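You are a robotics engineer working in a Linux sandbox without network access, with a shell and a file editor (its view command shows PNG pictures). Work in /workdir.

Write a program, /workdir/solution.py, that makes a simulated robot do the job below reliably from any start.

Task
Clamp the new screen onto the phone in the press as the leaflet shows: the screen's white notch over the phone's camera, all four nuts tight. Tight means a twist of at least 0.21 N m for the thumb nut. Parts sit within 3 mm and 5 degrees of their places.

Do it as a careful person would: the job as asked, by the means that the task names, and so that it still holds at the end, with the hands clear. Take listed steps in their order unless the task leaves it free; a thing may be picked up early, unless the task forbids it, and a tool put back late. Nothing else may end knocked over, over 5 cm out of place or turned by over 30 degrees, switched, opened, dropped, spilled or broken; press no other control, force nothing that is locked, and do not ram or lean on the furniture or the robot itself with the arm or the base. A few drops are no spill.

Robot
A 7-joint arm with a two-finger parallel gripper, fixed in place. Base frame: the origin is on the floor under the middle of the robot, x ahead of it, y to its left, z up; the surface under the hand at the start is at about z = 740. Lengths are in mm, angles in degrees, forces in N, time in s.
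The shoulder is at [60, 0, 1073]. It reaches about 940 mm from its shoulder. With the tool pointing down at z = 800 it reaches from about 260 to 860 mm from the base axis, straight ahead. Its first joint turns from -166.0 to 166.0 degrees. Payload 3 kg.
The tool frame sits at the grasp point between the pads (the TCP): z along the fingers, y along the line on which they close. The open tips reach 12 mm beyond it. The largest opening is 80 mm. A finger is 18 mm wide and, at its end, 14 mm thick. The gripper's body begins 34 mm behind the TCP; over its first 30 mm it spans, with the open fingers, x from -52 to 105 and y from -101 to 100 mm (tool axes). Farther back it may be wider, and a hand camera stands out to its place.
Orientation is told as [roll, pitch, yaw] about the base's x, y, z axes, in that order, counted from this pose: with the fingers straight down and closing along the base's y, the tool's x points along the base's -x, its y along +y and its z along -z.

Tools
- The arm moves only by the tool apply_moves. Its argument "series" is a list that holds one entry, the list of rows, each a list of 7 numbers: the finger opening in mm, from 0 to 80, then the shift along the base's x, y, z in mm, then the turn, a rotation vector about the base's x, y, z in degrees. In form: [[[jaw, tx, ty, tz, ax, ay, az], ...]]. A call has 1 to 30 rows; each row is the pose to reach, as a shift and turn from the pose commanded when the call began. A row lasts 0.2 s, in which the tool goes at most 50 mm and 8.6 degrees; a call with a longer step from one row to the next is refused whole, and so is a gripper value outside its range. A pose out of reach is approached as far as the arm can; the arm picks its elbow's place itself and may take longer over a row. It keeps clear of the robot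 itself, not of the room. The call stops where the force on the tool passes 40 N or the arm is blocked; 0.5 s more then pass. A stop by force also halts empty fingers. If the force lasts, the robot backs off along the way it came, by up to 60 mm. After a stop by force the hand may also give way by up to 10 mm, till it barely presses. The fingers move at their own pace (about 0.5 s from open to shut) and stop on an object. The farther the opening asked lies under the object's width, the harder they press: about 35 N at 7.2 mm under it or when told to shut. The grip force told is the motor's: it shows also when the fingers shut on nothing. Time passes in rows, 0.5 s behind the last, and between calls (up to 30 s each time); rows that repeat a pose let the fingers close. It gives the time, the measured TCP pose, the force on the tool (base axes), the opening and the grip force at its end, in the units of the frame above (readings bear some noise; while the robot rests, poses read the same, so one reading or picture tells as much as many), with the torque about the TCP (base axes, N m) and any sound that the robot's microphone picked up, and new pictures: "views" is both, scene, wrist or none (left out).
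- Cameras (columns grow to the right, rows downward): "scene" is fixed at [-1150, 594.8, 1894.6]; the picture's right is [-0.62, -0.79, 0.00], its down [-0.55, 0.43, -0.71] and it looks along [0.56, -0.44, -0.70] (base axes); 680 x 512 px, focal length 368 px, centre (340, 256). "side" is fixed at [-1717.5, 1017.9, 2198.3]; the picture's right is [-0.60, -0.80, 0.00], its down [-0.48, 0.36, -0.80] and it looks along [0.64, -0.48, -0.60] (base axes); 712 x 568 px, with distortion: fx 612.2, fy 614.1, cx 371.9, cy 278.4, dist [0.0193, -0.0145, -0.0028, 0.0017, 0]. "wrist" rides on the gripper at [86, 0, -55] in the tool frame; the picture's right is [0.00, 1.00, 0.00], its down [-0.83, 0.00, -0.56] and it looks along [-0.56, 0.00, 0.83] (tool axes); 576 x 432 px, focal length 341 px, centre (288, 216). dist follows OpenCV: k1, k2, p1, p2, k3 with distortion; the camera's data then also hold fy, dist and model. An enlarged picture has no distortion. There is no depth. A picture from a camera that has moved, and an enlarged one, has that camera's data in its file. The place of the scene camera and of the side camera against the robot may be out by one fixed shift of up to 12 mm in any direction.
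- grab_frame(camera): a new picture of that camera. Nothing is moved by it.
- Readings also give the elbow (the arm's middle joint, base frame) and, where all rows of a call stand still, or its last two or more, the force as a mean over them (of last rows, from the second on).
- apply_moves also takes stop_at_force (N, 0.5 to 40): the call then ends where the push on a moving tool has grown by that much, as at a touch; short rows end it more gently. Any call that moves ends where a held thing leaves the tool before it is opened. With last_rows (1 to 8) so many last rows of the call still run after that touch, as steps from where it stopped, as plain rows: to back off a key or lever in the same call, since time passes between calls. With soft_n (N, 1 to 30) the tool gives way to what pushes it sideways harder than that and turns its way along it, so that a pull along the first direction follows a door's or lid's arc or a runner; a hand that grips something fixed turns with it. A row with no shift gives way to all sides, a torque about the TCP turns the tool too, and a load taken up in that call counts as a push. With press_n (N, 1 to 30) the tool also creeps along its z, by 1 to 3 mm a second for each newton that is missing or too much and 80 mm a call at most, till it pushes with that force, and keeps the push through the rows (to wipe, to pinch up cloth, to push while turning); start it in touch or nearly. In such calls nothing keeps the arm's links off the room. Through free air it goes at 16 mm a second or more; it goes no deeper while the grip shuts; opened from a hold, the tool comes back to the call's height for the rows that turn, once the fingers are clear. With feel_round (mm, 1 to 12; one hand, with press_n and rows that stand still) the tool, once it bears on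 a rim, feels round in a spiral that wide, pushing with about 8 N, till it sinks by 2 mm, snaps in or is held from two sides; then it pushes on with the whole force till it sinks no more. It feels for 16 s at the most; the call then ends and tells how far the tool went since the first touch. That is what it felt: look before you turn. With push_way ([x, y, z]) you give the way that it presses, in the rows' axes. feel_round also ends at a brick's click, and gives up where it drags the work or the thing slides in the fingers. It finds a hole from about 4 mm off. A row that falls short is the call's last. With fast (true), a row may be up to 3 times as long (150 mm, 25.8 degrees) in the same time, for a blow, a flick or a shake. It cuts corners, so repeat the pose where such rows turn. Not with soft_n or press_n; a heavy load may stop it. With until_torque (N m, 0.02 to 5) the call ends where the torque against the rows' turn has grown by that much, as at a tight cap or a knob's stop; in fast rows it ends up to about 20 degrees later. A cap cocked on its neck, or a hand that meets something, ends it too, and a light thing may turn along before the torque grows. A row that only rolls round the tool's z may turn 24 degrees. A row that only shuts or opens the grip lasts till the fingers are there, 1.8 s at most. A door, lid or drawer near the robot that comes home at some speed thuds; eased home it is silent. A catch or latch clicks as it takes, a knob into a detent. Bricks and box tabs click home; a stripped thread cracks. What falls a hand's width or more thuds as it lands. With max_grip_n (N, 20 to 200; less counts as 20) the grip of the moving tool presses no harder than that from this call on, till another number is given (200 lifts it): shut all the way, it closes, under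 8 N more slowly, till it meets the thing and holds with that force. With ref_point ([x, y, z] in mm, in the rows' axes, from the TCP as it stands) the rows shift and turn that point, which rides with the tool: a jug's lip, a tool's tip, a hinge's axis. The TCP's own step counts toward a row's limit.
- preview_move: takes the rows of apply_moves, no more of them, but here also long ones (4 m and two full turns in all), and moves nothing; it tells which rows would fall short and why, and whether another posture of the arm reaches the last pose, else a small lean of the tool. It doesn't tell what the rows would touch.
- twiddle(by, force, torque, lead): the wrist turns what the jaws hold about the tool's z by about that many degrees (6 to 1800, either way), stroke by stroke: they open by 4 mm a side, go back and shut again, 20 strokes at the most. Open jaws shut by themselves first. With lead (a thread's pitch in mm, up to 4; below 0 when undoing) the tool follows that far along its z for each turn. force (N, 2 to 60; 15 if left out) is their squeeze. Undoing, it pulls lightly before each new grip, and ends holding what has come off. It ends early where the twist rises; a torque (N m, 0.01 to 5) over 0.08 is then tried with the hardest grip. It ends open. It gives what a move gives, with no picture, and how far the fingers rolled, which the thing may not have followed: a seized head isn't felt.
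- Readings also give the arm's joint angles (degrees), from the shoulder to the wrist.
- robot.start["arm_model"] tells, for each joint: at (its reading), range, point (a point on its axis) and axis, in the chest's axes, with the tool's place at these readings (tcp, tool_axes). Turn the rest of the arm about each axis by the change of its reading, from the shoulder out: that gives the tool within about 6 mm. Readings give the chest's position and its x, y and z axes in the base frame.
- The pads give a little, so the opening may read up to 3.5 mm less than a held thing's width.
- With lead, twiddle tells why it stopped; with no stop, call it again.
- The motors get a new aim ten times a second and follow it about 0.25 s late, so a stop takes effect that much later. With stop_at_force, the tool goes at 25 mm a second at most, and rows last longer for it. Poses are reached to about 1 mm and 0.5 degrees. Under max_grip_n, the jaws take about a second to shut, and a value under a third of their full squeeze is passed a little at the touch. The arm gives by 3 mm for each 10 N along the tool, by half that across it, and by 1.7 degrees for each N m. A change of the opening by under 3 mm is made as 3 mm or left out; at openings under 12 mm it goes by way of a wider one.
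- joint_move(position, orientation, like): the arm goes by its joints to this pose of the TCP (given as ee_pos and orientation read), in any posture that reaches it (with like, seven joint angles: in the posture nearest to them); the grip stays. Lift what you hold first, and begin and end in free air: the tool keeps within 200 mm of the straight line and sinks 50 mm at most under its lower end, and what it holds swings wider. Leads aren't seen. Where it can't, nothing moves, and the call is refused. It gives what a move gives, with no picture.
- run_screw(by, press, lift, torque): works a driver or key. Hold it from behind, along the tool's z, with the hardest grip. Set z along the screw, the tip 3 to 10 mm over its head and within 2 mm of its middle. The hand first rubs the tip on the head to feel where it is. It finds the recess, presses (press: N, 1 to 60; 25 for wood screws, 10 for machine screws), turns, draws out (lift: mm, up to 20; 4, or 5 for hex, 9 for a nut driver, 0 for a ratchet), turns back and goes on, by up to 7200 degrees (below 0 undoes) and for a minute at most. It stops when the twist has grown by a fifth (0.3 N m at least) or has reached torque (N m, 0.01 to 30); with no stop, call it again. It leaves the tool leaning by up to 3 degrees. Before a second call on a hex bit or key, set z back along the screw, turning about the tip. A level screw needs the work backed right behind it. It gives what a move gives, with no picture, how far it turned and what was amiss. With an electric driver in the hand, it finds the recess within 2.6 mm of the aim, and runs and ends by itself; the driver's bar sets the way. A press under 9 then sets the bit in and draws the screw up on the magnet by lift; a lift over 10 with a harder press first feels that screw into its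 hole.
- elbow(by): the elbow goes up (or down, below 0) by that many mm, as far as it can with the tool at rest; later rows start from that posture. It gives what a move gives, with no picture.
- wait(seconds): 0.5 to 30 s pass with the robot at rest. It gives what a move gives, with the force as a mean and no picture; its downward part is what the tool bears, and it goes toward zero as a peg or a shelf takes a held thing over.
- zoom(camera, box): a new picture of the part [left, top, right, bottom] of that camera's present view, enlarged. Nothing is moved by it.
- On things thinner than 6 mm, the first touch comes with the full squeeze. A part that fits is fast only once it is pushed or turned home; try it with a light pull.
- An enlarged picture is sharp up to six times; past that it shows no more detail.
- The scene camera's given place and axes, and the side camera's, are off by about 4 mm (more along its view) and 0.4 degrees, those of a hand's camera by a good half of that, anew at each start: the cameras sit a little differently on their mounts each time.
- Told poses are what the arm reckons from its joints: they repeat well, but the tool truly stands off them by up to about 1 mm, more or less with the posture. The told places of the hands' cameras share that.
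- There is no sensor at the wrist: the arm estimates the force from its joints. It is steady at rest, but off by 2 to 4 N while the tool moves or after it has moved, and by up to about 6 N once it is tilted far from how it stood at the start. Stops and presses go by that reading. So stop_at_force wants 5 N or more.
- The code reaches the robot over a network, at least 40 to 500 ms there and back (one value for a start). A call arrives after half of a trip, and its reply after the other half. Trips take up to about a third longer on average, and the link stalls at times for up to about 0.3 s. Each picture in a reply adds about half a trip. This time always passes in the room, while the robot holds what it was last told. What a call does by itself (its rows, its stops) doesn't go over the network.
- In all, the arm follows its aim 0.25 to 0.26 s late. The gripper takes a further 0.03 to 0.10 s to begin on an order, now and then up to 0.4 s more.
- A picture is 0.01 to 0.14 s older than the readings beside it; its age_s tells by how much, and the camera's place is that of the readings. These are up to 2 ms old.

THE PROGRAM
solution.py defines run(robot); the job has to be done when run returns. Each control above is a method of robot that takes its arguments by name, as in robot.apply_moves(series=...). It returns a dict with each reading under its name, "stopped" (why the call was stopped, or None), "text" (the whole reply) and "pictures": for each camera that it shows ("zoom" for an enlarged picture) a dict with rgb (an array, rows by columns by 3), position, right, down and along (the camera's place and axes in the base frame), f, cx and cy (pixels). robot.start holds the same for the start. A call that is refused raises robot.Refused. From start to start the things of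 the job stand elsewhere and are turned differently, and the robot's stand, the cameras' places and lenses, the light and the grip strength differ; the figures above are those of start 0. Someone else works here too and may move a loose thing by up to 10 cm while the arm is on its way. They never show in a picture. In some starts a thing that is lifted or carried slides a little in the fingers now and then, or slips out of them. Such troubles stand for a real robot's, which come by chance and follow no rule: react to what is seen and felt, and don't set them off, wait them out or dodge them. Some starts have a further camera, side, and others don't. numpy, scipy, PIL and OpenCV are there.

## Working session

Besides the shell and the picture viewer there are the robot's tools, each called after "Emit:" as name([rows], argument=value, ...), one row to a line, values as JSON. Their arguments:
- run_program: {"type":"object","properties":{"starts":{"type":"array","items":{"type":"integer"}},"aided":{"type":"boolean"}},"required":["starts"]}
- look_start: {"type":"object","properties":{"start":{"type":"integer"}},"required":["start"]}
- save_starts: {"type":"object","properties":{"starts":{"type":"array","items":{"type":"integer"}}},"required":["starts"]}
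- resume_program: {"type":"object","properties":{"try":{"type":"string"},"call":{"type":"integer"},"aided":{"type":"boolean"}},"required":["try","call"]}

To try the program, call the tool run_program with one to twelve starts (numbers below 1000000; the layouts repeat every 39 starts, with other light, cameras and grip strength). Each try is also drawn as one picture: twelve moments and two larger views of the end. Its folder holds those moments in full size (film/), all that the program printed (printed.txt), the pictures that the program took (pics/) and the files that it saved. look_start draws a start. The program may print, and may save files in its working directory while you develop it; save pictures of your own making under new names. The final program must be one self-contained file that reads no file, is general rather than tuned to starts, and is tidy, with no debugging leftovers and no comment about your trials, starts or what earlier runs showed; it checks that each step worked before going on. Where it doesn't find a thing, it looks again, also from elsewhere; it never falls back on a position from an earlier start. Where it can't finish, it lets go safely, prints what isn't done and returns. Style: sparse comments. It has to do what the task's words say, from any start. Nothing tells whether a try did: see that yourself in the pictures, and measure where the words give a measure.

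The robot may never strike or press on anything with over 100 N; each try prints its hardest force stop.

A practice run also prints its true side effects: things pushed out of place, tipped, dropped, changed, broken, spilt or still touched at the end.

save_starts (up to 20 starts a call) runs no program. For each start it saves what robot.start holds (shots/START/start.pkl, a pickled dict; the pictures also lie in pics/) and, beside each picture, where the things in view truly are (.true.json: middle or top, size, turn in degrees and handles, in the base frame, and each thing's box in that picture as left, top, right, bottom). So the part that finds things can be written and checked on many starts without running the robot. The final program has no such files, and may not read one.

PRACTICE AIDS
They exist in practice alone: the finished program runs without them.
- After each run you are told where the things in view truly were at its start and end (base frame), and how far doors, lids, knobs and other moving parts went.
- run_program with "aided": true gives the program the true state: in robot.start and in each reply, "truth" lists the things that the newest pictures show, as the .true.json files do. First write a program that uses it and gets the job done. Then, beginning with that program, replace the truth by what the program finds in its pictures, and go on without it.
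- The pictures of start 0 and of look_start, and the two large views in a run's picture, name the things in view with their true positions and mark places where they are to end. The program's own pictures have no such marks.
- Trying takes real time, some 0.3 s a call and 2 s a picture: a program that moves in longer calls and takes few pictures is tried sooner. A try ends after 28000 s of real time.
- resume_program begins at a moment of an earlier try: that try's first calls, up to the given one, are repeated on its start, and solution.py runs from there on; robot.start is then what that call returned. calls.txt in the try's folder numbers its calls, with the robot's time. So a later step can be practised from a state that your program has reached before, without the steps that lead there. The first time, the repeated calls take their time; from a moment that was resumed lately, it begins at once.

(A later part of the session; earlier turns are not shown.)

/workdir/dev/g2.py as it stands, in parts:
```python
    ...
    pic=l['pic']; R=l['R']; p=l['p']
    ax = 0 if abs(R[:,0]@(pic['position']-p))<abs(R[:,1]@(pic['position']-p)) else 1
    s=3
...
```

View /workdir/tmp/m.png

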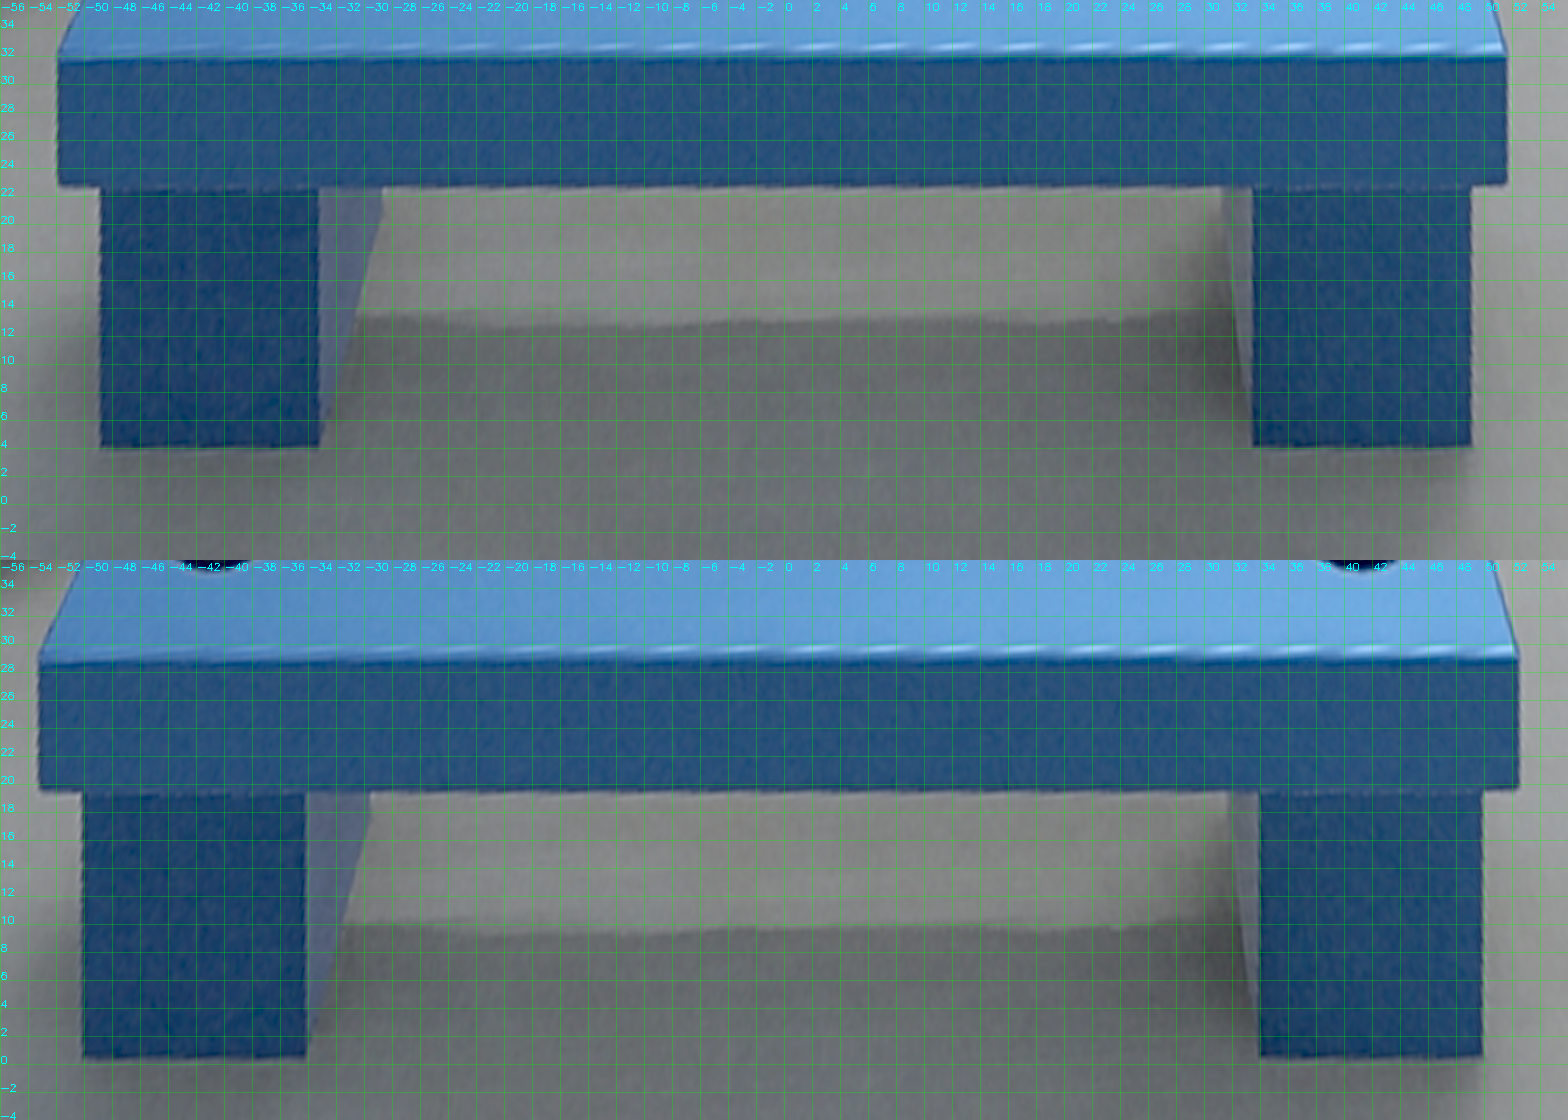

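```bash
cd /workdir; mkdir -p src; cat > src/a_geometry.py <<'E'
"""Builds the screen press as its leaflet shows: guides, phone, screen, pad, bridges, nuts.

Parts are found by fitting edge models to pictures from the wrist camera. Lengths are in mm,
angles in degrees, and poses are 4 x 4 matrices in the base frame.
"""
from collections import namedtuple
from itertools import product

import cv2
import numpy as np
from scipy import fft, ndimage
from scipy.spatial import ConvexHull, cKDTree
from scipy.spatial.transform import Rotation

BENCH_Z = 740.0
SHOULDER = np.array([60.0, 0.0, 1073.0])
DOWN = np.diag([-1.0, 1.0, -1.0])
QUADRANTS = ((1, 1), (-1, -1), (-1, 1), (1, -1))


class Stuck(Exception):
    """The job cannot go on."""


# Poses

def turn(x=0.0, y=0.0, z=0.0):
    return Rotation.from_rotvec([x, y, z], degrees=True).as_matrix()


def pose(at=(0, 0, 0), axes=None, yaw=0.0):
    result = np.eye(4)
    result[:3, :3] = turn(z=yaw) @ (np.eye(3) if axes is None else axes)
    result[:3, 3] = at
    return result


def inverse(frame):
    return pose(-frame[:3, 3] @ frame[:3, :3], frame[:3, :3].T)


def apply(frame, points):
    return np.asarray(points, float) @ frame[:3, :3].T + frame[:3, 3]


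def shifted(frame, shift):
    return pose(frame[:3, 3] + shift, frame[:3, :3])


def raised(frame, height):
    return shifted(frame, (0, 0, height))


def nudged(frame, change, axes, pivot):
    """Shifts a pose and turns it about a pivot; the change is told along the given axes."""
    spin = turn(*(axes @ change[3:]))
    return pose(spin @ (frame[:3, 3] - pivot) + pivot + axes @ change[:3], spin @ frame[:3, :3])


def rotvec(axes):
    return Rotation.from_matrix(axes).as_rotvec(degrees=True)


def apart(a, b):
    """Distance and angle between two poses."""
    return np.linalg.norm(a[:3, 3] - b[:3, 3]), np.linalg.norm(rotvec(a[:3, :3].T @ b[:3, :3]))


def bearing(vector):
    return np.degrees(np.arctan2(vector[1], vector[0]))


def tilt(frame):
    return np.degrees(np.arccos(np.clip(frame[2, 2], -1, 1)))


def wrap(angle, low=-180.0):
    return (angle - low) % 360 + low


# Models of the parts

def line(a, b, gap):
    """Samples of a straight edge, as rows of point and direction."""
    a, b = np.array(a, float), np.array(b, float)
    length = np.linalg.norm(b - a)
    count = max(1, round(length / gap) - 1)
    share = np.arange(1, count + 1)[:, None] / (count + 1)
    return np.c_[a + share * (b - a), np.tile((b - a) / length, (count, 1))]


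def chain(corners, z, gap):
    return np.vstack([line((*a, z), (*b, z), gap) for a, b in zip(corners, corners[1:])])


def oblong(x, y, z, half_x, half_y, gap, corner=0.0):
    sides = [line((x + corner - half_x, y + s * half_y, z), (x - corner + half_x, y + s * half_y, z), gap)
             for s in (1, -1)]
    ends = [line((x + s * half_x, y + corner - half_y, z), (x + s * half_x, y - corner + half_y, z), gap)
            for s in (1, -1)]
    return np.vstack(sides + ends)


def circle(x, y, z, radius, count):
    angle = np.arange(count) * 2 * np.pi / count
    cos, sin, zero = np.cos(angle), np.sin(angle), np.zeros(count)
    return np.c_[x + radius * cos, y + radius * sin, z + zero, -sin, cos, zero]


def uprights(corners, low, high, gap):
    return np.vstack([line((*corner, low), (*corner, high), gap) for corner in corners])


def block(xs, ys, zs):
    return np.array(list(product(xs, ys, zs)), float)


def drum(x, y, radius, zs):
    return np.vstack([circle(x, y, z, radius, 24)[:, :3] for z in zs])


def slab(half_x, half_y, height, corner):
    return np.vstack([drum(i * (half_x - corner), j * (half_y - corner), corner, (0, height))
                      for i, j in QUADRANTS])


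def faces_of(solid):
    """Planes of a convex solid, as rows of outward normal and offset."""
    return np.unique(ConvexHull(solid).equations.round(4), axis=0)


def skin_of(solid, gap):
    """Points spread over the surface of a convex solid."""
    points = []
    for a, b, c in solid[ConvexHull(solid).simplices]:
        count = int(max(map(np.linalg.norm, (b - a, c - a, c - b))) / gap) + 1
        i, j = np.triu_indices(count + 1)
        points.append(a + (np.outer(i, b - a) + np.outer(count - j, c - a)) / count)
    points = np.vstack(points)
    return points[np.unique((points / gap).round(), axis=0, return_index=True)[1]]


class Shape:
    """A kind of thing, standing on z = 0: its convex solids and the edges that show in pictures."""

    def __init__(self, name, solids, edges, outline_z, period=360, colour=None, foot=0.0, gap=2.0):
        self.name, self.solids, self.edges = name, solids, np.vstack(edges)
        self.outline_z, self.period, self.colour, self.foot = outline_z, period, colour, foot
        self.faces = [faces_of(solid) for solid in solids]
        self.skin = np.vstack([skin_of(solid, gap) for solid in solids])
        corners = np.vstack(solids)
        self.corners = block(*zip(corners.min(0), corners.max(0)))
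        self.middle = self.corners.mean(0)
        self.height = corners[:, 2].max()
        self.radius = np.linalg.norm((corners - self.middle)[:, :2], axis=1).max()


def is_red(r, g, b):
    return (r > 1.5 * g) & (r > 1.5 * b)


def is_blue(r, g, b):
    return (b > 1.9 * r) & (b > 1.25 * g)


def is_yellow(r, g, b):
    return (r > 1.7 * b) & (g > 1.6 * b) & (r < 1.5 * g)


def guide_shape():
    arm = np.vstack([block((-13, 0), (0, 13), (0, 16.5)), block((-13, 0), (2.2, 13), (20,))])
    half = np.vstack([
        chain([(13, 13), (-13, 13), (-13, 2.2), (0, 2.2)], 20, 1.5),
        chain([(13, 13), (-13, 13), (-13, 0), (0, 0)], 0, 2.5),
        chain([(10.25, 10.25), (2.75, 10.25), (2.75, 2.75)], 20, 1.0),
        chain([(-13, 0), (0, 0)], 16.5, 2.5),
        uprights([(-13, 13)], 0, 20, 2.0), uprights([(-13, 0)], 0, 16.5, 2.0)])
    return Shape("corner guide", [block((0, 13), (0, 13), (0, 20)), arm, arm[:, [1, 0, 2]]],
                 [half, half[:, [1, 0, 2, 4, 3, 5]], uprights([(13, 13)], 0, 20, 2.0)], 20, colour=is_red)


def bridge_shape():
    legs = [block((s * 34, s * 50), (-8, 8), (0, 22)) for s in (1, -1)]
    edges = [oblong(0, 0, 31.9, 51.8, 10.8, 3), oblong(0, 0, 22.1, 51.9, 10.9, 5)]
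    for s, leg in zip((1, -1), legs):
        edges += [circle(s * 42, 0, 32, 4.7, 20), oblong(s * 42, 0, 0, 8, 8, 4), uprights(leg[::2, :2], 0, 22, 4)]
    return Shape("clamp bridge", [block((-52, 52), (-11, 11), (22, 32))] + legs, edges, 32, 180, is_blue)


def base_shape():
    solids, edges = [block((-85, 85), (-55, 55), (0, PLATE))], [oblong(0, 0, 11.8, 84.6, 54.7, 4)]
    for i, j in QUADRANTS:
        x, y = PEG * (i, j)
        solids.append(np.vstack([block((x - 3.5, x + 3.5), (y - 3.5, y + 3.5), (PLATE, PEG_TOP - 2)),
                                 block((x - 2.1, x + 2.1), (y - 2.1, y + 2.1), (PEG_TOP,))]))
        edges.append(oblong(x, y, PEG_TOP, 2.13, 2.13, 1.0))
        x, y = STUD * (i, j)
        solids.append(np.vstack([drum(x, y, 4, (PLATE, STUD_TOP - 1.5)), drum(x, y, 3, (STUD_TOP,))]))
        edges.append(circle(x, y, STUD_TOP, 2.96, 20))
    return Shape("press base", solids, edges, PLATE, 180)


def leaflet_shape():
    lean = pose((0, 0, -2), turn(x=61))
    edges = np.vstack([oblong(0, 150, 0, 210, 150, 12), oblong(0, 137, 0, 202, 129, 12)])
    return Shape("leaflet", [apply(lean, block((-210, 210), (0, 300), (-3, 0)))],
                 [np.c_[apply(lean, edges[:, :3]), edges[:, 3:] @ lean[:3, :3].T]], 0, gap=12.0)


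PLATE, PEG_TOP, STUD_TOP = 12.0, 23.0, 54.0
PEG, STUD = np.array([67.1, 35.1]), np.array([26.0, 42.0])
MAT_SIZE, MAT_HEIGHT = np.array([429.0, 174.5]), 6.0

GUIDE, BRIDGE, BASE, LEAFLET = guide_shape(), bridge_shape(), base_shape(), leaflet_shape()
PHONE = Shape("phone", [slab(60, 28, 9, 7)], [
    oblong(0, 0, 9, 58.05, 26.05, 4, 6), oblong(0, 0, 9, 55.5, 23.45, 4, 4),
    oblong(-11.5, 0, 9, 30.2, 19.85, 3, 2), oblong(45.9, 0, 9, 8.8, 11.45, 1.5, 4),
    circle(45.8, 0, 9, 5.75, 20)], 9)
SCREEN = Shape("screen", [slab(59, 27, 2, 6)], [
    oblong(0, 0, 1.8, 59, 27, 3, 6), circle(52.2, 0, 2, 2.7, 16), chain([(45.9, -7), (45.9, 7)], 2, 0.8),
    chain([(50, 11), (58, 11)], 2, 0.8), chain([(50, -11), (58, -11)], 2, 0.8)], 2, foot=8.0)
PAD = Shape("press pad", [slab(60, 28, 10, 6)],
            [oblong(0, 0, 9.6, 59.8, 27.8, 3, 6), oblong(0, 0, 0.5, 59.8, 27.8, 6, 6)], 10, 180, is_yellow)
NUT = Shape("thumb nut", [drum(0, 0, 14, (0, 15))],
            [circle(0, 0, 15, 14, 48), circle(0, 0, 15, 4.3, 32), circle(0, 0, 0, 14, 32)], 15, 0)
MAT = Shape("mat", [block(*zip(-MAT_SIZE, MAT_SIZE), (-MAT_HEIGHT, 0))], [oblong(0, 0, 0, *MAT_SIZE, 8, 8)],
            0, 180, gap=50.0)


class Thing:
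    def __init__(self, shape, frame, match=1.0):
        self.shape, self.pose, self.match = shape, frame, match

    @property
    def middle(self):
        return apply(self.pose, self.shape.middle)

    @property
    def corners(self):
        return apply(self.pose, self.shape.corners)

    @property
    def skin(self):
        return apply(self.pose, self.shape.skin)


def hand_blocks(jaw):
    """Boxes round the fingers, the hand, its camera and the wrist, in the tool frame."""
    boxes = [((-22, 22), (-102, 102), (-70, -34)), ((-32, 32), (-102, 102), (-115, -70)),
             ((-53, -30), (-17, 17), (-83, -45)), ((75, 109), (-14, 14), (-83, -48)),
             ((-55, 55), (-90, 90), (-230, -115))]
    for side in (1, -1):
        for half, near, far, zs in ((9, 0, 14.5, (-6, 12)), (10.5, 5, 21, (-16, -6)), (10.5, 5, 26, (-34, -16))):
            boxes.append(((-half, half), sorted((side * (jaw / 2 + near), side * (jaw / 2 + far))), zs))
    return np.array(boxes, float)
E
cat > src/b_vision.py <<'E'


# Pictures

class View:
    """A picture from the wrist camera; mount is the correction to the camera's told pose."""

    def __init__(self, picture, tool, jaw, mount):
        axes = np.array([picture["right"], picture["down"], picture["along"]]).T
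        self.told = pose(picture["position"], Rotation.from_matrix(axes).as_matrix())
        self.rgb, self.focus = picture["rgb"], picture["f"]
        self.centre = np.array([picture["cx"], picture["cy"]]) - 0.5
        self.size = np.array(self.rgb.shape[1::-1])
        self.tool, self.mount = tool, mount
        self.fingers = [block(*box) for box in hand_blocks(jaw)[5:]]
        self.finger_faces = [faces_of(finger) for finger in self.fingers]
        self.tones = {}

    @property
    def camera(self):
        return self.told @ self.mount

    def project(self, points):
        local = apply(inverse(self.camera), points)
        depth = np.maximum(local[..., 2], 1e-3)
        return local[..., :2] / depth[..., None] * self.focus + self.centre, depth

    def holds(self, pixels, margin):
        return ((pixels > margin) & (pixels < self.size - 1 - margin)).all(-1)

    def tone(self, blur):
        """The picture on a log scale, so that edges count alike in light and shade."""
        level = max(0, round(2 * np.log2(blur / 0.7)))
        if level not in self.tones:
            tone = 150 * np.log(self.rgb.astype(np.float32) + 40)
            self.tones[level] = cv2.GaussianBlur(tone, (0, 0), 0.7 * 2 ** (level / 2))
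        return self.tones[level]

    def free_of_fingers(self):
        mask = np.ones(self.rgb.shape[:2], np.uint8)
        for finger in self.fingers:
            pixels = self.project(apply(self.tool, finger))[0].clip(-9999, 9999)
            cv2.fillConvexPoly(mask, cv2.convexHull(pixels.astype(np.int32)), 0)
        return cv2.erode(mask, np.ones((21, 21), np.uint8), borderValue=0)

    def sees(self, thing, others=()):
        """Tells which of a thing's edge samples are in the picture and hidden by nothing."""
        points, eye = apply(thing.pose, thing.shape.edges[:, :3]), self.camera[:3, 3]
        seen = self.holds(self.project(points)[0], 4)
        covers = [(thing.pose, thing.shape.faces, -0.45), (self.tool, self.finger_faces, 1.5)]
        covers += [(other.pose, other.shape.faces, 0.5) for other in others if other is not thing]
        for frame, solids, margin in covers:
            back = inverse(frame)
            start, end = apply(back, points), apply(back, eye)
            for faces in solids:
                seen &= ~pierces(start, end, faces, margin)
        return seen


def pierces(start, end, faces, margin):
    """Tells which lines from the start points to the end point pass through a convex solid."""
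    here = start @ faces[:, :3].T + faces[:, 3] - margin
    slope = (end - start) @ faces[:, :3].T + 1e-9
    share = -here / slope
    return np.where(slope < 0, share, 0).max(1).clip(0) < np.where(slope > 0, share, 1).min(1)


def sample(image, pixels):
    pixels = pixels.astype(np.float32)
    return cv2.remap(image, pixels[..., 0], pixels[..., 1], cv2.INTER_LINEAR, borderMode=cv2.BORDER_REPLICATE)


class Trace:
    """How strongly the picture changes across each visible edge sample, within reach of it."""

    def __init__(self, view, thing, others, reach):
        edges = thing.shape.edges[view.sees(thing, others)]
        self.view, self.points = view, apply(thing.pose, edges[:, :3])
        if len(edges) == 0:
            return
        pixels, depth = view.project(self.points)
        along = view.project(self.points + 0.01 * edges[:, 3:] @ thing.pose[:3, :3].T)[0] - pixels
        along /= np.linalg.norm(along, axis=1)[:, None] + 1e-12
        across = along[:, ::-1] * (1, -1)
        self.pixel = np.median(depth) / view.focus
        stride = max(0.5, reach / self.pixel / 14)
        self.step, self.half = stride * self.pixel, 14
        scan = pixels[:, None] + across[:, None] * (np.arange(-15, 16) * stride)[:, None]
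        side = along[:, None] * 2.5 * stride
        left, middle, right = (sample(view.tone(stride), scan + k * side) for k in (-1, 0, 1))
        mean = (left + middle + right) / 3
        change = np.linalg.norm(mean[:, 2:] - mean[:, :-2], axis=2)
        self.change = np.maximum(change - 0.3 * np.linalg.norm(right - left, axis=2)[:, 1:-1], 0)
        self.change *= view.holds(scan[:, 1:-1], 1)
        self.strength = self.change ** 2 / (self.change ** 2 + (2.5 + 2 * np.percentile(change, 30)) ** 2)
        # How far a sample moves across its edge, as the picture shows it, when it is shifted by 1 mm.
        inward = -(across * (pixels - view.centre)).sum(1) / view.focus
        self.gain = np.c_[across, inward] @ view.camera[:3, :3].T * (np.median(depth) / depth)[:, None]

    def slopes(self, axes, pivot):
        return np.c_[self.gain @ axes, np.radians(np.cross(self.points - pivot, self.gain)) @ axes]

    def score(self, offsets, blur):
        ridge = ndimage.gaussian_filter1d(self.strength, blur, axis=1, mode="constant")
        ridge -= ndimage.gaussian_filter1d(self.strength, 2 * blur + 3, axis=1, mode="nearest") / 2
        index = np.rint(offsets / self.step + self.half).astype(int).clip(0, 2 * self.half)
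        return ridge[np.arange(len(ridge)), index].sum(-1)

    def nearest(self, width):
        """The offset of the likeliest edge at each sample, and how far it can be trusted."""
        a, b, c = self.change[:, :-2], self.change[:, 1:-1], self.change[:, 2:]
        offsets = np.arange(1 - self.half, self.half) + (a - c) / np.minimum(2 * (a - 2 * b + c), -1e-6)
        offsets *= self.step
        strength = self.strength[:, 1:-1] * ((b > a) & (b >= c))
        best = np.arange(len(b)), np.argmax(strength * b ** 0.3 / (1 + (offsets / width) ** 2), 1)
        return offsets[best], strength[best] * (strength[best] > 0.4)


def traces(views, thing, others, reach):
    found = (Trace(view, thing, others, reach) for view in views)
    return [trace for trace in found if len(trace.points) >= 10]


def fit(thing, views, spread, others=(), axes=np.eye(3)):
    """Moves a model onto the pictures' edges; spread tells how far it may be off along the axes."""
    spread, pivot = np.array(spread, float), thing.middle
    random = np.random.default_rng(0)
    change, scale = np.zeros(6), 1.0
    reach = 2.2 * np.hypot(spread[:3].max(), np.radians(spread[3:].max()) * thing.shape.radius)
    moved = Thing(thing.shape, thing.pose, 0.0)
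    others = [other for other in others if other is not thing]
    while reach * scale > 1.5:
        found = traces(views, moved, others, reach * scale)
        if not found:
            return moved
        slopes = [trace.slopes(axes, moved.middle) for trace in found]
        count = sum(map(len, slopes))
        tries = random.normal(size=(1500, 6)) * spread * scale
        for blur in (1.6, 1.1, 0.8, 0.6):
            score = sum(trace.score(tries @ slope.T, blur) for trace, slope in zip(found, slopes)) / count
            score -= 0.002 * (((change + tries) / spread) ** 2).sum(1)
            best = tries[np.argsort(-score)[:30]]
            tries = np.repeat(best, 20, 0) + random.normal(size=(600, 6)) * spread * scale * blur / 6
            tries[0] = best[0]
        change += best[0]
        moved.pose = nudged(thing.pose, change, axes, pivot)
        scale /= 2.5
    for width in (2.0, 1.2, 1.0, 1.0):
        found = traces(views, moved, others, 1.5)
        if not found:
            return moved
        normal, pull, hits = np.diag(spread ** -2.0), -change / spread ** 2, []
        for trace in found:
            near = max(0.2, 0.7 * trace.pixel)
            offsets, trust = trace.nearest(width * near)
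            slope = trace.slopes(axes, moved.middle)
            weight = trust / (1 + (offsets / (width * near)) ** 2) ** 2 / near ** 2
            normal += slope.T * weight @ slope
            pull += slope.T * weight @ offsets
            hits.append((trust > 0) & (np.abs(offsets) < 2 * near))
        change += np.linalg.solve(normal, pull)
        moved.pose = nudged(thing.pose, change, axes, pivot)
    hits = np.concatenate(hits)
    moved.match = hits.sum() / max(len(hits), 0.25 * len(thing.shape.edges))
    return moved


def calibrate(base, views):
    """Corrects the camera's mount, which the views share, and the base's pose together."""
    spread = np.array([9, 9, 9, 0.02, 0.02, 9, 2, 2, 2, 0.25, 0.25, 0.25])
    start, pivot, change = base.pose, base.middle, np.zeros(12)
    sights = []
    for view in views:
        seen = fit(base, [view], (3, 3, 2, 0.3, 0.3, 1))
        if seen.match > 0.5:
            trace = Trace(view, seen, (), 1.5)
            offsets, trust = trace.nearest(0.3)
            sights.append((view, trace, apply(inverse(seen.pose), trace.points), view.camera,
                           offsets, trust / (1 + (offsets / 0.2) ** 2) ** 2))
    if len(sights) < 4:
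        return False
    for _ in range(5):
        normal, pull = np.diag(spread ** -2.0), -change / spread ** 2
        for view, trace, points, camera, offsets, trust in sights:
            now = apply(camera @ inverse(view.camera) @ base.pose, points)
            miss = offsets + (trace.gain * (trace.points - now)).sum(1)
            slope = np.c_[trace.slopes(np.eye(3), base.middle), -trace.slopes(camera[:3, :3], camera[:3, 3])]
            normal += slope.T * trust @ slope
            pull += slope.T * trust @ miss
        change += np.linalg.solve(normal, pull)
        base.pose = nudged(start, change[:6], np.eye(3), pivot)
        views[0].mount[:] = pose(change[6:9], turn(*change[9:]))
    return True


def plan_view(views, area, half, z, cell):
    """Edge directions (as doubled angles) and colours on a level patch round the area's pose."""
    xs, ys = (np.arange(-h, h, cell) for h in half)
    points = apply(area, np.stack(np.broadcast_arrays(xs, ys[:, None], 0.0), -1))
    points[..., 2] = z
    edges, colours, total = 0, 0, 1e-3
    for view in views:
        pixels, depth = view.project(points)
        usable = sample(view.free_of_fingers(), pixels) * view.holds(pixels, 2) * (depth > 30)
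        if not usable.any():
            continue
        usable = cv2.erode(usable.astype(np.uint8), np.ones((3, 3), np.uint8))
        weight = usable * (np.abs(view.camera[2, 3] - z) / np.linalg.norm(points - view.camera[:3, 3], axis=2)) ** 6
        tone = sample(view.tone(0.5 * cell * view.focus / np.median(depth[usable > 0]) + 0.1), pixels)
        slope = cv2.Sobel(tone, -1, 1, 0) + 1j * cv2.Sobel(tone, -1, 0, 1)
        square = (slope ** 2).sum(2)
        edges = edges + weight * square / (np.abs(square) + 40.0 ** 2)
        colours = colours + weight[..., None] * sample(view.rgb, pixels)
        total = total + weight
    return points, edges / total + np.zeros(points.shape[:2]), colours / np.atleast_3d(total) + np.zeros(points.shape)


def candidates(shape, views, area, half, floor, count):
    """The likeliest poses of a thing that stands on the floor's height, by the outline of its top."""
    cell = float(np.clip(shape.radius / 30, 1.0, 5.0))
    z = floor + shape.foot
    points, edges, colours = plan_view(views, area, np.add(half, shape.radius), z + shape.outline_z, cell)
    outline = shape.edges[np.abs(shape.edges[:, 2] - shape.outline_z) < 0.6]
    spectrum = fft.fft2(edges.astype(np.complex64))
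    best, yaws = np.full(edges.shape, -1.0), np.zeros(edges.shape)
    for yaw in np.arange(0, shape.period or 1, np.degrees(1.5 * cell / shape.radius)):
        spin = np.exp(1j * np.radians(yaw))
        places = (outline[:, 0] + 1j * outline[:, 1]) * spin / cell
        stencil = np.zeros(edges.shape, np.complex64)
        np.add.at(stencil, (np.rint(places.imag).astype(int), np.rint(places.real).astype(int)),
                  -((outline[:, 3] + 1j * outline[:, 4]) * spin) ** 2 / len(outline))
        score = fft.ifft2(spectrum * fft.fft2(stencil).conj()).real
        yaws[score > best] = yaw
        best = np.maximum(best, score)
    if shape.colour:
        coloured = shape.colour(*colours.transpose(2, 0, 1)).astype(np.float32)
        best *= cv2.blur(coloured, (int(20 / cell),) * 2) > 0.3
    border = int(shape.radius / cell)
    best[:border] = best[-border:] = best[:, :border] = best[:, -border:] = 0
    peaks = np.argwhere((best == ndimage.maximum_filter(best, int(min(shape.radius, 20) / cell) | 1)) & (best > 0.15))
    peaks = sorted(map(tuple, peaks), key=lambda peak: -best[peak])[:count]
    return [Thing(shape, pose((*points[peak][:2], z), area[:3, :3], yaws[peak]), best[peak]) for peak in peaks]
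E
cat > dev/t1.py <<'E'
import sys,pickle,time
exec(open('src/a_geometry.py').read()+open('src/b_vision.py').read())
def ori2R(o): return Rotation.from_euler('xyz', o, degrees=True).as_matrix() @ DOWN
def draw(view, things, others=(), s=2):
    im=cv2.resize(view.rgb[...,::-1],None,fx=s,fy=s,interpolation=cv2.INTER_CUBIC)
    for t in things:
        P=apply(t.pose,t.shape.edges[view.sees(t,others),:3])
        for u in view.project(P)[0]: cv2.circle(im,tuple(np.round(((u+.5)*s-.5)*8).astype(int).tolist()),7,(0,255,0),-1,16,3)
    return im
if __name__=='__main__':
    L = pickle.load(open('runs/005_start3/geo3.pkl','rb'))
    mount=np.eye(4)
    V=lambda n:[View(l['pic'],pose(l['p'],l['R']),l['jaw'],mount) for l in L if l['name']==n]
    t=time.time(); base=Thing(BASE,pose((471,20,746),yaw=-88)); print(calibrate(base,V('base')),time.time()-t)
    np.set_printoptions(precision=2,suppress=True)
    print(mount[:3,3],rotvec(mount[:3,:3]),base.pose[:3,3],rotvec(base.pose[:3,:3]))
    out=[]
    for n,S,p,yaw in (('base',BASE,(469,23,746),-89),('guide',GUIDE,(405,404,746),-175),('screen',SCREEN,(480,278,754),-90),('phone',PHONE,(597,74,746),-84),('pad',PAD,(367,-161,746),-110),('bridge',BRIDGE,(503,-196,746),94),('nut',NUT,(389,-261,746),0)):
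        for k,v in enumerate(V(n)):
            t=time.time()
            c=candidates(S,[v],pose(p),(60,60),747,3); t1=time.time()-t
            r=fit(c[0],[v],(2,2,2,3,3,3)); t2=time.time()-t-t1
            print(n,[round(x.match,2) for x in c],r.pose[:3,3],np.array([tilt(r.pose),bearing(r.pose[:3,0]),r.match,t1,t2]))
            if k==0: out.append(draw(v,[r],s=1))
    out.append(out[0]*0); cv2.imwrite('tmp/m.png',np.vstack([np.hstack(out[:3]),np.hstack(out[3:6])]))
E
python3 dev/t1.py
```

```text
True 0.3324582576751709
[ 1.79 -0.25  1.04] [ 0.07 -0.17 -0.15] [469.06  22.06 747.25] [  0.    -0.   -89.22]
base [np.float64(0.89), np.float64(0.58), np.float64(0.5)] [469.05  22.2  747.21] [ 0.15 90.81  1.    0.02  0.05]
base [np.float64(0.95), np.float64(0.51), np.float64(0.5)] [469.11  21.84 747.14] [ 0.09 90.76  1.    0.02  0.05]
base [np.float64(0.73), np.float64(0.42), np.float64(0.41)] [469.09  22.41 746.96] [ 0.11 90.82  0.99  0.02  0.05]
base [np.float64(0.69), np.float64(0.43), np.float64(0.34)] [468.81  22.55 746.77] [ 0.11 90.77  0.98  0.02  0.06]
base [np.float64(0.69), np.float64(0.46), np.float64(0.39)] [468.96  22.05 747.38] [ 0.07 90.76  0.98  0.02  0.07]
base [np.float64(0.66), np.float64(0.39), np.float64(0.36)] [469.27  22.45 747.63] [ 0.21 90.8   0.95  0.02  0.06]
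base [np.float64(0.71), np.float64(0.47), np.float64(0.46)] [469.27  22.07 747.24] [ 0.04 90.75  0.99  0.02  0.06]
guide [np.float64(0.9), np.float64(0.66), np.float64(0.54)] [404.62 403.2  748.02] [   0.26 -175.39    1.      0.08    0.03]
guide [np.float64(0.91), np.float64(0.58), np.float64(0.55)] [404.87 402.57 748.67] [   1.01 -175.31    0.99    0.08    0.03]
guide [np.float64(0.87), np.float64(0.62), np.float64(0.55)] [404.91 403.49 747.94] [   0.14 -175.39    0.96    0.08    0.03]
screen [np.float64(0.91), np.float64(0.51), np.float64(0.24)] [479.56 277.17 756.46] [  0.46 -89.84   1.     0.06   0.02]
screen [np.float64(0.65), np.float64(0.46), np.float64(0.24)] [479.73 277.19 756.41] [  1.35 -89.81   0.98   0.06   0.02]
screen [np.float64(0.81), np.float64(0.26), np.float64(0.23)] [479.7  277.01 755.81] [  1.2  -89.81   0.91   0.06   0.02]
phone [np.float64(0.94), np.float64(0.59), np.float64(0.47)] [596.61  73.85 748.14] [  0.23 -84.02   1.     0.03   0.03]
phone [np.float64(0.83), np.float64(0.58), np.float64(0.47)] [596.85  73.76 747.82] [  0.2  -84.01   1.     0.03   0.03]
phone [np.float64(0.9), np.float64(0.59), np.float64(0.48)] [596.69  74.15 747.81] [  0.37 -83.96   1.     0.04   0.03]
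pad [np.float64(0.98), np.float64(0.39), np.float64(0.33)] [ 366.86 -161.23  747.85] [ 0.47 69.95  1.    0.02  0.02]
pad [np.float64(0.69), np.float64(0.33)] [ 366.89 -161.2   748.25] [ 1.24 69.7   1.    0.02  0.02]
pad [np.float64(0.95), np.float64(0.34), np.float64(0.27)] [ 366.91 -160.94  747.44] [ 0.42 69.71  1.    0.02  0.02]
bridge [np.float64(0.95), np.float64(0.51), np.float64(0.5)] [ 503.16 -196.7   747.79] [ 0.54 93.94  1.    0.02  0.03]
bridge [np.float64(0.82), np.float64(0.48), np.float64(0.46)] [ 503.73 -196.79  747.98] [ 0.78 94.11  1.    0.02  0.02]
bridge [np.float64(0.96), np.float64(0.54), np.float64(0.49)] [ 502.9  -195.68  748.47] [ 0.53 94.25  0.95  0.02  0.03]
nut [np.float64(0.93), np.float64(0.48), np.float64(0.39)] [ 389.88 -261.28  747.2 ] [ 0.33 -0.    0.99  0.01  0.02]
nut [np.float64(0.86)] [ 389.53 -261.94  748.62] [ 2.06 -0.    0.91  0.01  0.02]
nut [np.float64(0.91)] [ 389.17 -260.98  747.48] [ 0.3  -0.    0.97  0.01  0.02]
```

```bash
cd /workdir; cat > src/c_arm.py <<'E'


# The arm

CAMERA_AT, CAMERA_LEAN = np.array([86.0, 0.0, -55.0]), 34.2


def hand(at, heading, pitch=0.0):
    """A tool pose with the camera looking along the heading; pitch turns its view downward."""
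    return pose(at, turn(y=pitch) @ DOWN, heading)


def twist(tool):
    """The hand's heading, counted from the direction in which the arm reaches out."""
    return wrap(bearing(-tool[:3, 0]) - bearing(tool[:3, 3] - SHOULDER), -135)


def wrist_distance(tool):
    back = SHOULDER - apply(tool, (0, 0, -207))
    axial = back @ tool[:3, 2]
    return np.hypot(axial, np.linalg.norm(back - axial * tool[:3, 2]) - 88)


def strain(tool):
    """A cost that grows toward the limits of the arm's reach and of its last joint."""
    distance, angle = wrist_distance(tool), twist(tool)
    if distance > 715 or not -112 < angle < 202:
        return np.inf
    return (max(distance - 690, 0) / 8 + max(215 - distance, 0) / 15
            + max(-75 - angle, angle - 165, 0) / 8 + abs(angle - 20) / 150)


def between(start, end, pace):
    """Poses from start to end, each within one row's step of the last."""
    ends = []
    for tool in (start, end):
        heading = bearing(tool[:3, 3] - SHOULDER) + twist(tool)
        ends.append(np.r_[tool[:3, 3], heading, rotvec(turn(z=-heading) @ tool[:3, :3] @ DOWN)])
    way = ends[1] - ends[0]
    rows = max(np.linalg.norm(way[:3]) / pace, np.hypot(way[3], 1.3 * np.linalg.norm(way[4:])) / 7.5, 1e-6)
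    steps = np.r_[0.5, np.ones(int(np.ceil(rows)) - 1), 0.5] if rows > 0.5 else np.ones(1)
    states = ends[0] + np.outer(np.cumsum(steps) / steps.sum(), way)
    return [pose(state[:3], turn(*state[4:]) @ DOWN, state[3]) for state in states]


class Arm:
    def __init__(self, robot):
        self.robot, self.mount = robot, np.eye(4)
        self.note(robot.start)
        self.jaw = 80.0

    def note(self, reply):
        spin = Rotation.from_euler("xyz", reply["orientation"], degrees=True).as_matrix()
        self.reply, self.tool, self.width = reply, pose(reply["ee_pos"], spin @ DOWN), reply["gripper_width"]
        return reply

    def follow(self, path, **options):
        """Runs through the poses; tells whether nothing stopped the hand."""
        for first in range(0, len(path), 21):
            rows = [[float(value) for value in (self.jaw, *(tool[:3, 3] - self.tool[:3, 3]),
                                                *rotvec(tool[:3, :3] @ self.tool[:3, :3].T))]
                    for tool in path[first:first + 21]]
            if self.note(self.robot.apply_moves(series=[rows], **options))["stopped"]:
                return False
        return True

    def move(self, *tools, pace=40.0, **options):
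        stops = [self.tool, *tools]
        return self.follow([tool for a, b in zip(stops, stops[1:]) for tool in between(a, b, pace)], **options)

    def settle(self, tool):
        """Moves to a pose nearby and corrects what is left of the error."""
        for _ in range(3):
            distance, angle = apart(self.tool, tool)
            if distance < 0.2 and angle < 0.2:
                break
            if not self.move(tool, pace=15.0):
                return False
        return apart(self.tool, tool)[0] < 1.5

    def grip(self, jaw, **options):
        self.jaw = float(np.clip(jaw, 0, 80))
        self.follow([self.tool] * 2, **options)

    def picture(self, points=None):
        """A wrist picture, enlarged so that it just holds the points."""
        told = self.robot.start["pictures"]["wrist"]
        size = np.array(told["rgb"].shape[1::-1])
        low, high = np.zeros(2), size
        if points is not None:
            camera = self.tool @ pose(CAMERA_AT, turn(y=-CAMERA_LEAN) @ turn(z=90)) @ self.mount
            local = apply(inverse(camera), points)
            pixels = local[:, :2] / local[:, 2:].clip(20) * told["f"] + (told["cx"], told["cy"])
            low, high = (pixels.min(0) - 8).clip(0, size), (pixels.max(0) + 8).clip(0, size)
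        half = size * max(((high - low) / size).max(), 1 / 6) / 2
        centre = ((low + high) / 2).clip(half, size - half)
        reply = self.robot.zoom(camera="wrist", box=[float(v) for v in (*(centre - half), *(centre + half))])
        return View(reply["pictures"]["zoom"], self.tool, self.width, self.mount)


def viewpoint(target, distance, heading, lean):
    """The tool pose that has the camera look at the target, leaning so far from straight down."""
    tool = hand((0, 0, 0), heading, CAMERA_LEAN - lean)
    sight = turn(z=heading) @ turn(y=-lean) @ (0, 0, -1)
    return shifted(tool, target - distance * sight - apply(tool, CAMERA_AT))
E
cat > dev/e4.py <<'E'

import pickle
def run(robot):
    arm = Arm(robot); log=[]
    T0 = robot.start['truth']
    def keep(tag, v):
        log.append((tag, dict(v.__dict__, tones={})))
        print(tag, arm.reply['t'], arm.reply['joint angles'], arm.reply['stopped'], np.round(apart(arm.tool, want),2), round(twist(arm.tool)))
        return v
    az0 = bearing(arm.tool[:3,3]-SHOULDER)
    azs = [-30,15,60,105]
    if az0 > 40: azs = azs[::-1]
    views=[]
    for a in azs:
        want = viewpoint(np.r_[SHOULDER[:2],BENCH_Z] + turn(z=a)@(560,0,0), 540, a, 16)
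        arm.move(raised(arm.tool, max(0,1100-arm.tool[2,3])), want)
        views.append(keep('sweep', arm.picture()))
    c = candidates(MAT, views, pose((300,300,0)), (450,500), BENCH_Z+6, 3)
    print([(round(x.match,2), x.pose[:2,3].round(), round(bearing(x.pose[:3,0]))) for x in c])
    mat = fit(c[0], views, (6,6,.5,.02,.02,1))
    if mat.pose[:2,1] @ (mat.pose[:3,3]-SHOULDER)[:2] < 0: mat.pose = mat.pose @ pose(yaw=180)
    print('mat', mat.match, mat.pose[:3,3], bearing(mat.pose[:3,0]))
    out = bearing(mat.pose[:3,1])
    xs = [-330,-110,110,330]
    if apply(inverse(mat.pose), arm.tool[:3,3])[0] > 0: xs = xs[::-1]
    views=[]
    for x in xs:
        want = viewpoint(apply(mat.pose,(x,0,0)), 480, out, 10)
        arm.move(want)
        views.append(keep('survey', arm.picture(apply(mat.pose, block((x-150,x+150),(-225,225),(0,))))))
    c = [fit(x, views, (3,3,1,.2,.2,2)) for x in candidates(BASE, views, mat.pose, (430,200), 746, 4)]
    print('base',[round(x.match,2) for x in c])
    base = max(c, key=lambda x:x.match)
    az = bearing(base.middle-SHOULDER)
    views=[]
    for h, lean, d in ((-60,10,300),(-30,38,230),(30,12,230),(75,38,300),(120,15,280)):
        want = viewpoint(base.middle, d, az+h, lean)
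        arm.move(want)
        views.append(keep('cal', arm.picture(base.corners)))
    print(calibrate(base, views), arm.mount[:3,3], rotvec(arm.mount[:3,:3]), base.pose[:3,3])
    pickle.dump((log,T0), open('survey.pkl','wb'))
E
cat src/a_geometry.py src/b_vision.py src/c_arm.py dev/e4.py > solution.py
```

```text
(no output)
```

Emit:
run_program(starts=[0,24], aided=true)

```text
start 0: the program ran to its end; ended at 39 s after 26 calls; force stops 1, the hardest at 40 N; side effects: none; picture: runs/007_start0/film.png
truly, at the start (base frame, mm): press base middle [291.0, 439.0, 773.0], turned -151.0 degrees; corner guide middle [30.0, 546.0, 756.0], turned 138.0 degrees; corner guide middle [59.0, 614.0, 756.0], turned -9.0 degrees; corner guide middle [115.0, 663.0, 756.0], turned 156.0 degrees; corner guide middle [-16.0, 508.0, 753.0], turned 1.0 degrees; screenless phone middle [238.0, 689.0, 750.0], turned -50.0 degrees; new screen middle [166.0, 583.0, 755.0], turned -45.0 degrees; rubber press pad middle [626.0, 260.0, 751.0], turned -156.0 degrees; clamp bridge middle [396.0, 337.0, 762.0], turned 130.0 degrees; clamp bridge middle [514.0, 21.0, 759.0], turned -96.0 degrees; thumb nut middle [540.0, 123.0, 753.0], turned 91.0 degrees; thumb nut middle [407.0, 189.0, 753.0], turned 40.0 degrees; thumb nut middle [670.0, 187.0, 753.0], turned 55.0 degrees; thumb nut middle [470.0, 288.0, 753.0], turned -86.0 degrees; grey work mat middle [318.0, 431.0, 747.0], turned -45.0 degrees
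truly, at the end (base frame, mm): press base middle [291.0, 439.0, 773.0], turned -151.0 degrees; corner guide middle [30.0, 546.0, 756.0], turned 138.0 degrees; corner guide middle [59.0, 614.0, 756.0], turned -9.0 degrees; corner guide middle [115.0, 663.0, 756.0], turned 156.0 degrees; corner guide middle [-16.0, 508.0, 753.0], turned 1.0 degrees; screenless phone middle [238.0, 689.0, 750.0], turned -50.0 degrees; new screen middle [166.0, 583.0, 755.0], turned -45.0 degrees; rubber press pad middle [626.0, 260.0, 751.0], turned -156.0 degrees; clamp bridge middle [396.0, 337.0, 762.0], turned 130.0 degrees; clamp bridge middle [514.0, 21.0, 759.0], turned -96.0 degrees; thumb nut middle [540.0, 123.0, 753.0], turned 91.0 degrees; thumb nut middle [407.0, 189.0, 753.0], turned 40.0 degrees; thumb nut middle [670.0, 187.0, 753.0], turned 55.0 degrees; thumb nut middle [470.0, 288.0, 753.0], turned -86.0 degrees; grey work mat middle [318.0, 431.0, 747.0], turned -45.0 degrees; screen press leaflet middle [469.0, 728.0, 873.0], turned -50.0 degrees
sweep 3.2 [4.4, -14.1, -23.7, 116.5, -3.8, 91.1, 6.5] stopped in row 13: the force on the tool passed its limit at 40 N (the readings are from after the stop); the commanded pose is now the measured one [78.65  6.83] -2
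sweep 6.1 [20.5, -3.3, -5.2, 103.8, -0.2, 97.7, 0.5] None [0.8  0.19] 0
sweep 9.5 [40.8, -3.3, 18.6, 103.6, 0.9, 98.1, -0.6] None [0.65 0.47] 0
sweep 12.9 [60.5, -5.0, 42.8, 104.2, 2.3, 97.3, -2.6] None [0.5  0.53] 0
[(np.float64(0.68), array([322., 427.]), 135), (np.float64(0.61), array([222., 522.]), 136), (np.float64(0.56), array([457., 287.]), 134)]
mat 0.8065173116089613 [317.31372548 435.23822871 746.67371638] -45.37261670822082
survey 16.9 [66.4, 35.5, 28.8, 61.1, 1.6, 103.4, 48.2] None [0.59 0.16] -45
survey 19.3 [45.5, 7.9, 24.1, 97.8, 7.3, 96.7, 24.8] None [0.29 0.38] -27
survey 21.7 [32.8, -1.5, 13.5, 108.3, 1.1, 97.3, 1.6] None [0.75 0.11] -2
survey 24.0 [21.5, 4.7, 3.2, 100.9, -8.2, 97.2, -19.2] None [0.84 0.11] 23
base [np.float64(0.85), np.float64(0.3), np.float64(0.25), np.float64(0.22)]
cal 27.8 [37.6, 6.7, 18.6, 123.0, 18.4, 66.7, 44.2] None [0.77 0.43] -60
cal 30.3 [42.7, -0.2, 23.1, 148.1, -3.6, 29.0, 36.5] None [0.6  0.29] -33
cal 33.5 [43.2, 17.9, 23.9, 118.8, -17.9, 66.5, -14.9] None [0.74 0.25] 30
cal 36.2 [29.4, -2.1, 21.1, 138.9, 6.8, 42.9, -91.7] None [0.9  0.28] 86
cal 39.0 [35.5, -1.3, 28.8, 139.9, -29.1, 35.9, -95.0] None [0.74 0.4 ] 121
True [ 0.37750975 -0.93765802 -1.01446896] [ 0.23835839 -0.13145199 -0.38185403] [290.33504972 438.8671533  746.33455229]

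start 24: the program ran to its end; ended at 44 s after 26 calls; force stops 0; side effects: none; picture: runs/007_start24/film.png
truly, at the start (base frame, mm): press base middle [472.0, 602.0, 773.0], turned 66.0 degrees; corner guide middle [433.0, 341.0, 756.0], turned 100.0 degrees; corner guide middle [172.0, 694.0, 756.0], turned -25.0 degrees; corner guide middle [296.0, 418.0, 756.0], turned 42.0 degrees; corner guide middle [128.0, 734.0, 756.0], turned 54.0 degrees; screenless phone middle [331.0, 806.0, 750.0], turned -30.0 degrees; new screen middle [308.0, 654.0, 755.0], turned -45.0 degrees; rubber press pad middle [524.0, 235.0, 751.0], turned 116.0 degrees; clamp bridge middle [540.0, 389.0, 762.0], turned 141.0 degrees; clamp bridge middle [693.0, 407.0, 762.0], turned -113.0 degrees; thumb nut middle [599.0, 159.0, 753.0], turned 85.0 degrees; thumb nut middle [726.0, 301.0, 753.0], turned -116.0 degrees; thumb nut middle [803.0, 345.0, 753.0], turned 2.0 degrees; thumb nut middle [652.0, 126.0, 753.0], turned 75.0 degrees
truly, at the end (base frame, mm): press base middle [472.0, 602.0, 773.0], turned 66.0 degrees; corner guide middle [433.0, 341.0, 756.0], turned 100.0 degrees; corner guide middle [172.0, 694.0, 756.0], turned -25.0 degrees; corner guide middle [296.0, 418.0, 756.0], turned 42.0 degrees; corner guide middle [128.0, 734.0, 756.0], turned 54.0 degrees; screenless phone middle [331.0, 806.0, 750.0], turned -30.0 degrees; new screen middle [308.0, 654.0, 755.0], turned -45.0 degrees; rubber press pad middle [524.0, 235.0, 751.0], turned 116.0 degrees; clamp bridge middle [540.0, 389.0, 762.0], turned 141.0 degrees; clamp bridge middle [693.0, 407.0, 762.0], turned -113.0 degrees; thumb nut middle [599.0, 159.0, 753.0], turned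 85.0 degrees; thumb nut middle [726.0, 301.0, 753.0], turned -116.0 degrees; thumb nut middle [803.0, 345.0, 753.0], turned 2.0 degrees; thumb nut middle [652.0, 126.0, 753.0], turned 75.0 degrees; grey work mat middle [460.0, 502.0, 747.0], turned -45.0 degrees; screen press leaflet middle [689.0, 710.0, 873.0], turned -43.0 degrees
sweep 4.5 [81.5, -3.5, 22.8, 103.8, 1.1, 97.9, -1.3] None [0.83 0.35] 0
sweep 7.9 [61.0, -3.1, -1.1, 103.7, 0.1, 97.7, 0.2] None [1.21 0.36] 0
sweep 11.4 [37.0, -3.8, -21.3, 104.1, -1.1, 97.5, 0.8] None [0.63 0.28] 0
sweep 16.1 [20.6, -10.3, -42.4, 108.5, -5.3, 97.2, 6.0] stopped in row 12: the arm was blocked (hand on something outside); the commanded pose is now the measured one [42.63  3.97] -1
[(np.float64(0.65), array([467., 497.]), 135), (np.float64(0.52), array([372., 592.]), 135), (np.float64(0.5), array([492., 472.]), 135)]
mat 0.8961625282167043 [464.80438789 500.07127528 744.84996101] -45.16802387934151
survey 21.5 [30.8, 51.5, -18.1, 29.8, 3.4, 121.7, -27.1] None [0.61 0.26] 23
survey 24.0 [50.4, 30.3, -13.2, 64.9, 3.9, 109.6, -6.7] None [0.23 0.03] 4
survey 26.5 [62.2, 36.4, -5.6, 54.3, 9.0, 112.8, 13.9] None [0.86 0.14] -16
survey 28.3 [65.3, 53.3, -2.1, 25.1, 11.2, 124.3, 23.5] None [139.07   0.26] -23
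base [np.float64(0.96), np.float64(0.44), np.float64(0.27), np.float64(0.33)]
cal 31.6 [52.2, 54.1, -5.7, 48.1, 24.1, 93.4, 51.0] None [0.89 0.51] -60
cal 34.4 [66.6, 33.7, -9.8, 97.1, 4.4, 46.1, 30.2] None [1.04 0.4 ] -32
cal 37.5 [58.4, 66.9, -1.4, 33.4, -5.7, 97.7, -21.7] None [7.07 6.63] 24
cal 40.4 [40.9, 35.5, 8.1, 84.3, -1.1, 59.8, -82.3] None [0.9  0.11] 82
cal 43.2 [51.7, 35.9, 8.0, 86.0, -27.8, 52.6, -101.7] None [1.18 0.19] 121
True [ 0.55548579 -2.27794994 -2.58393612] [ 0.13835492  0.06646651 -0.00313046] [472.29078555 601.37024127 746.48189892]
```

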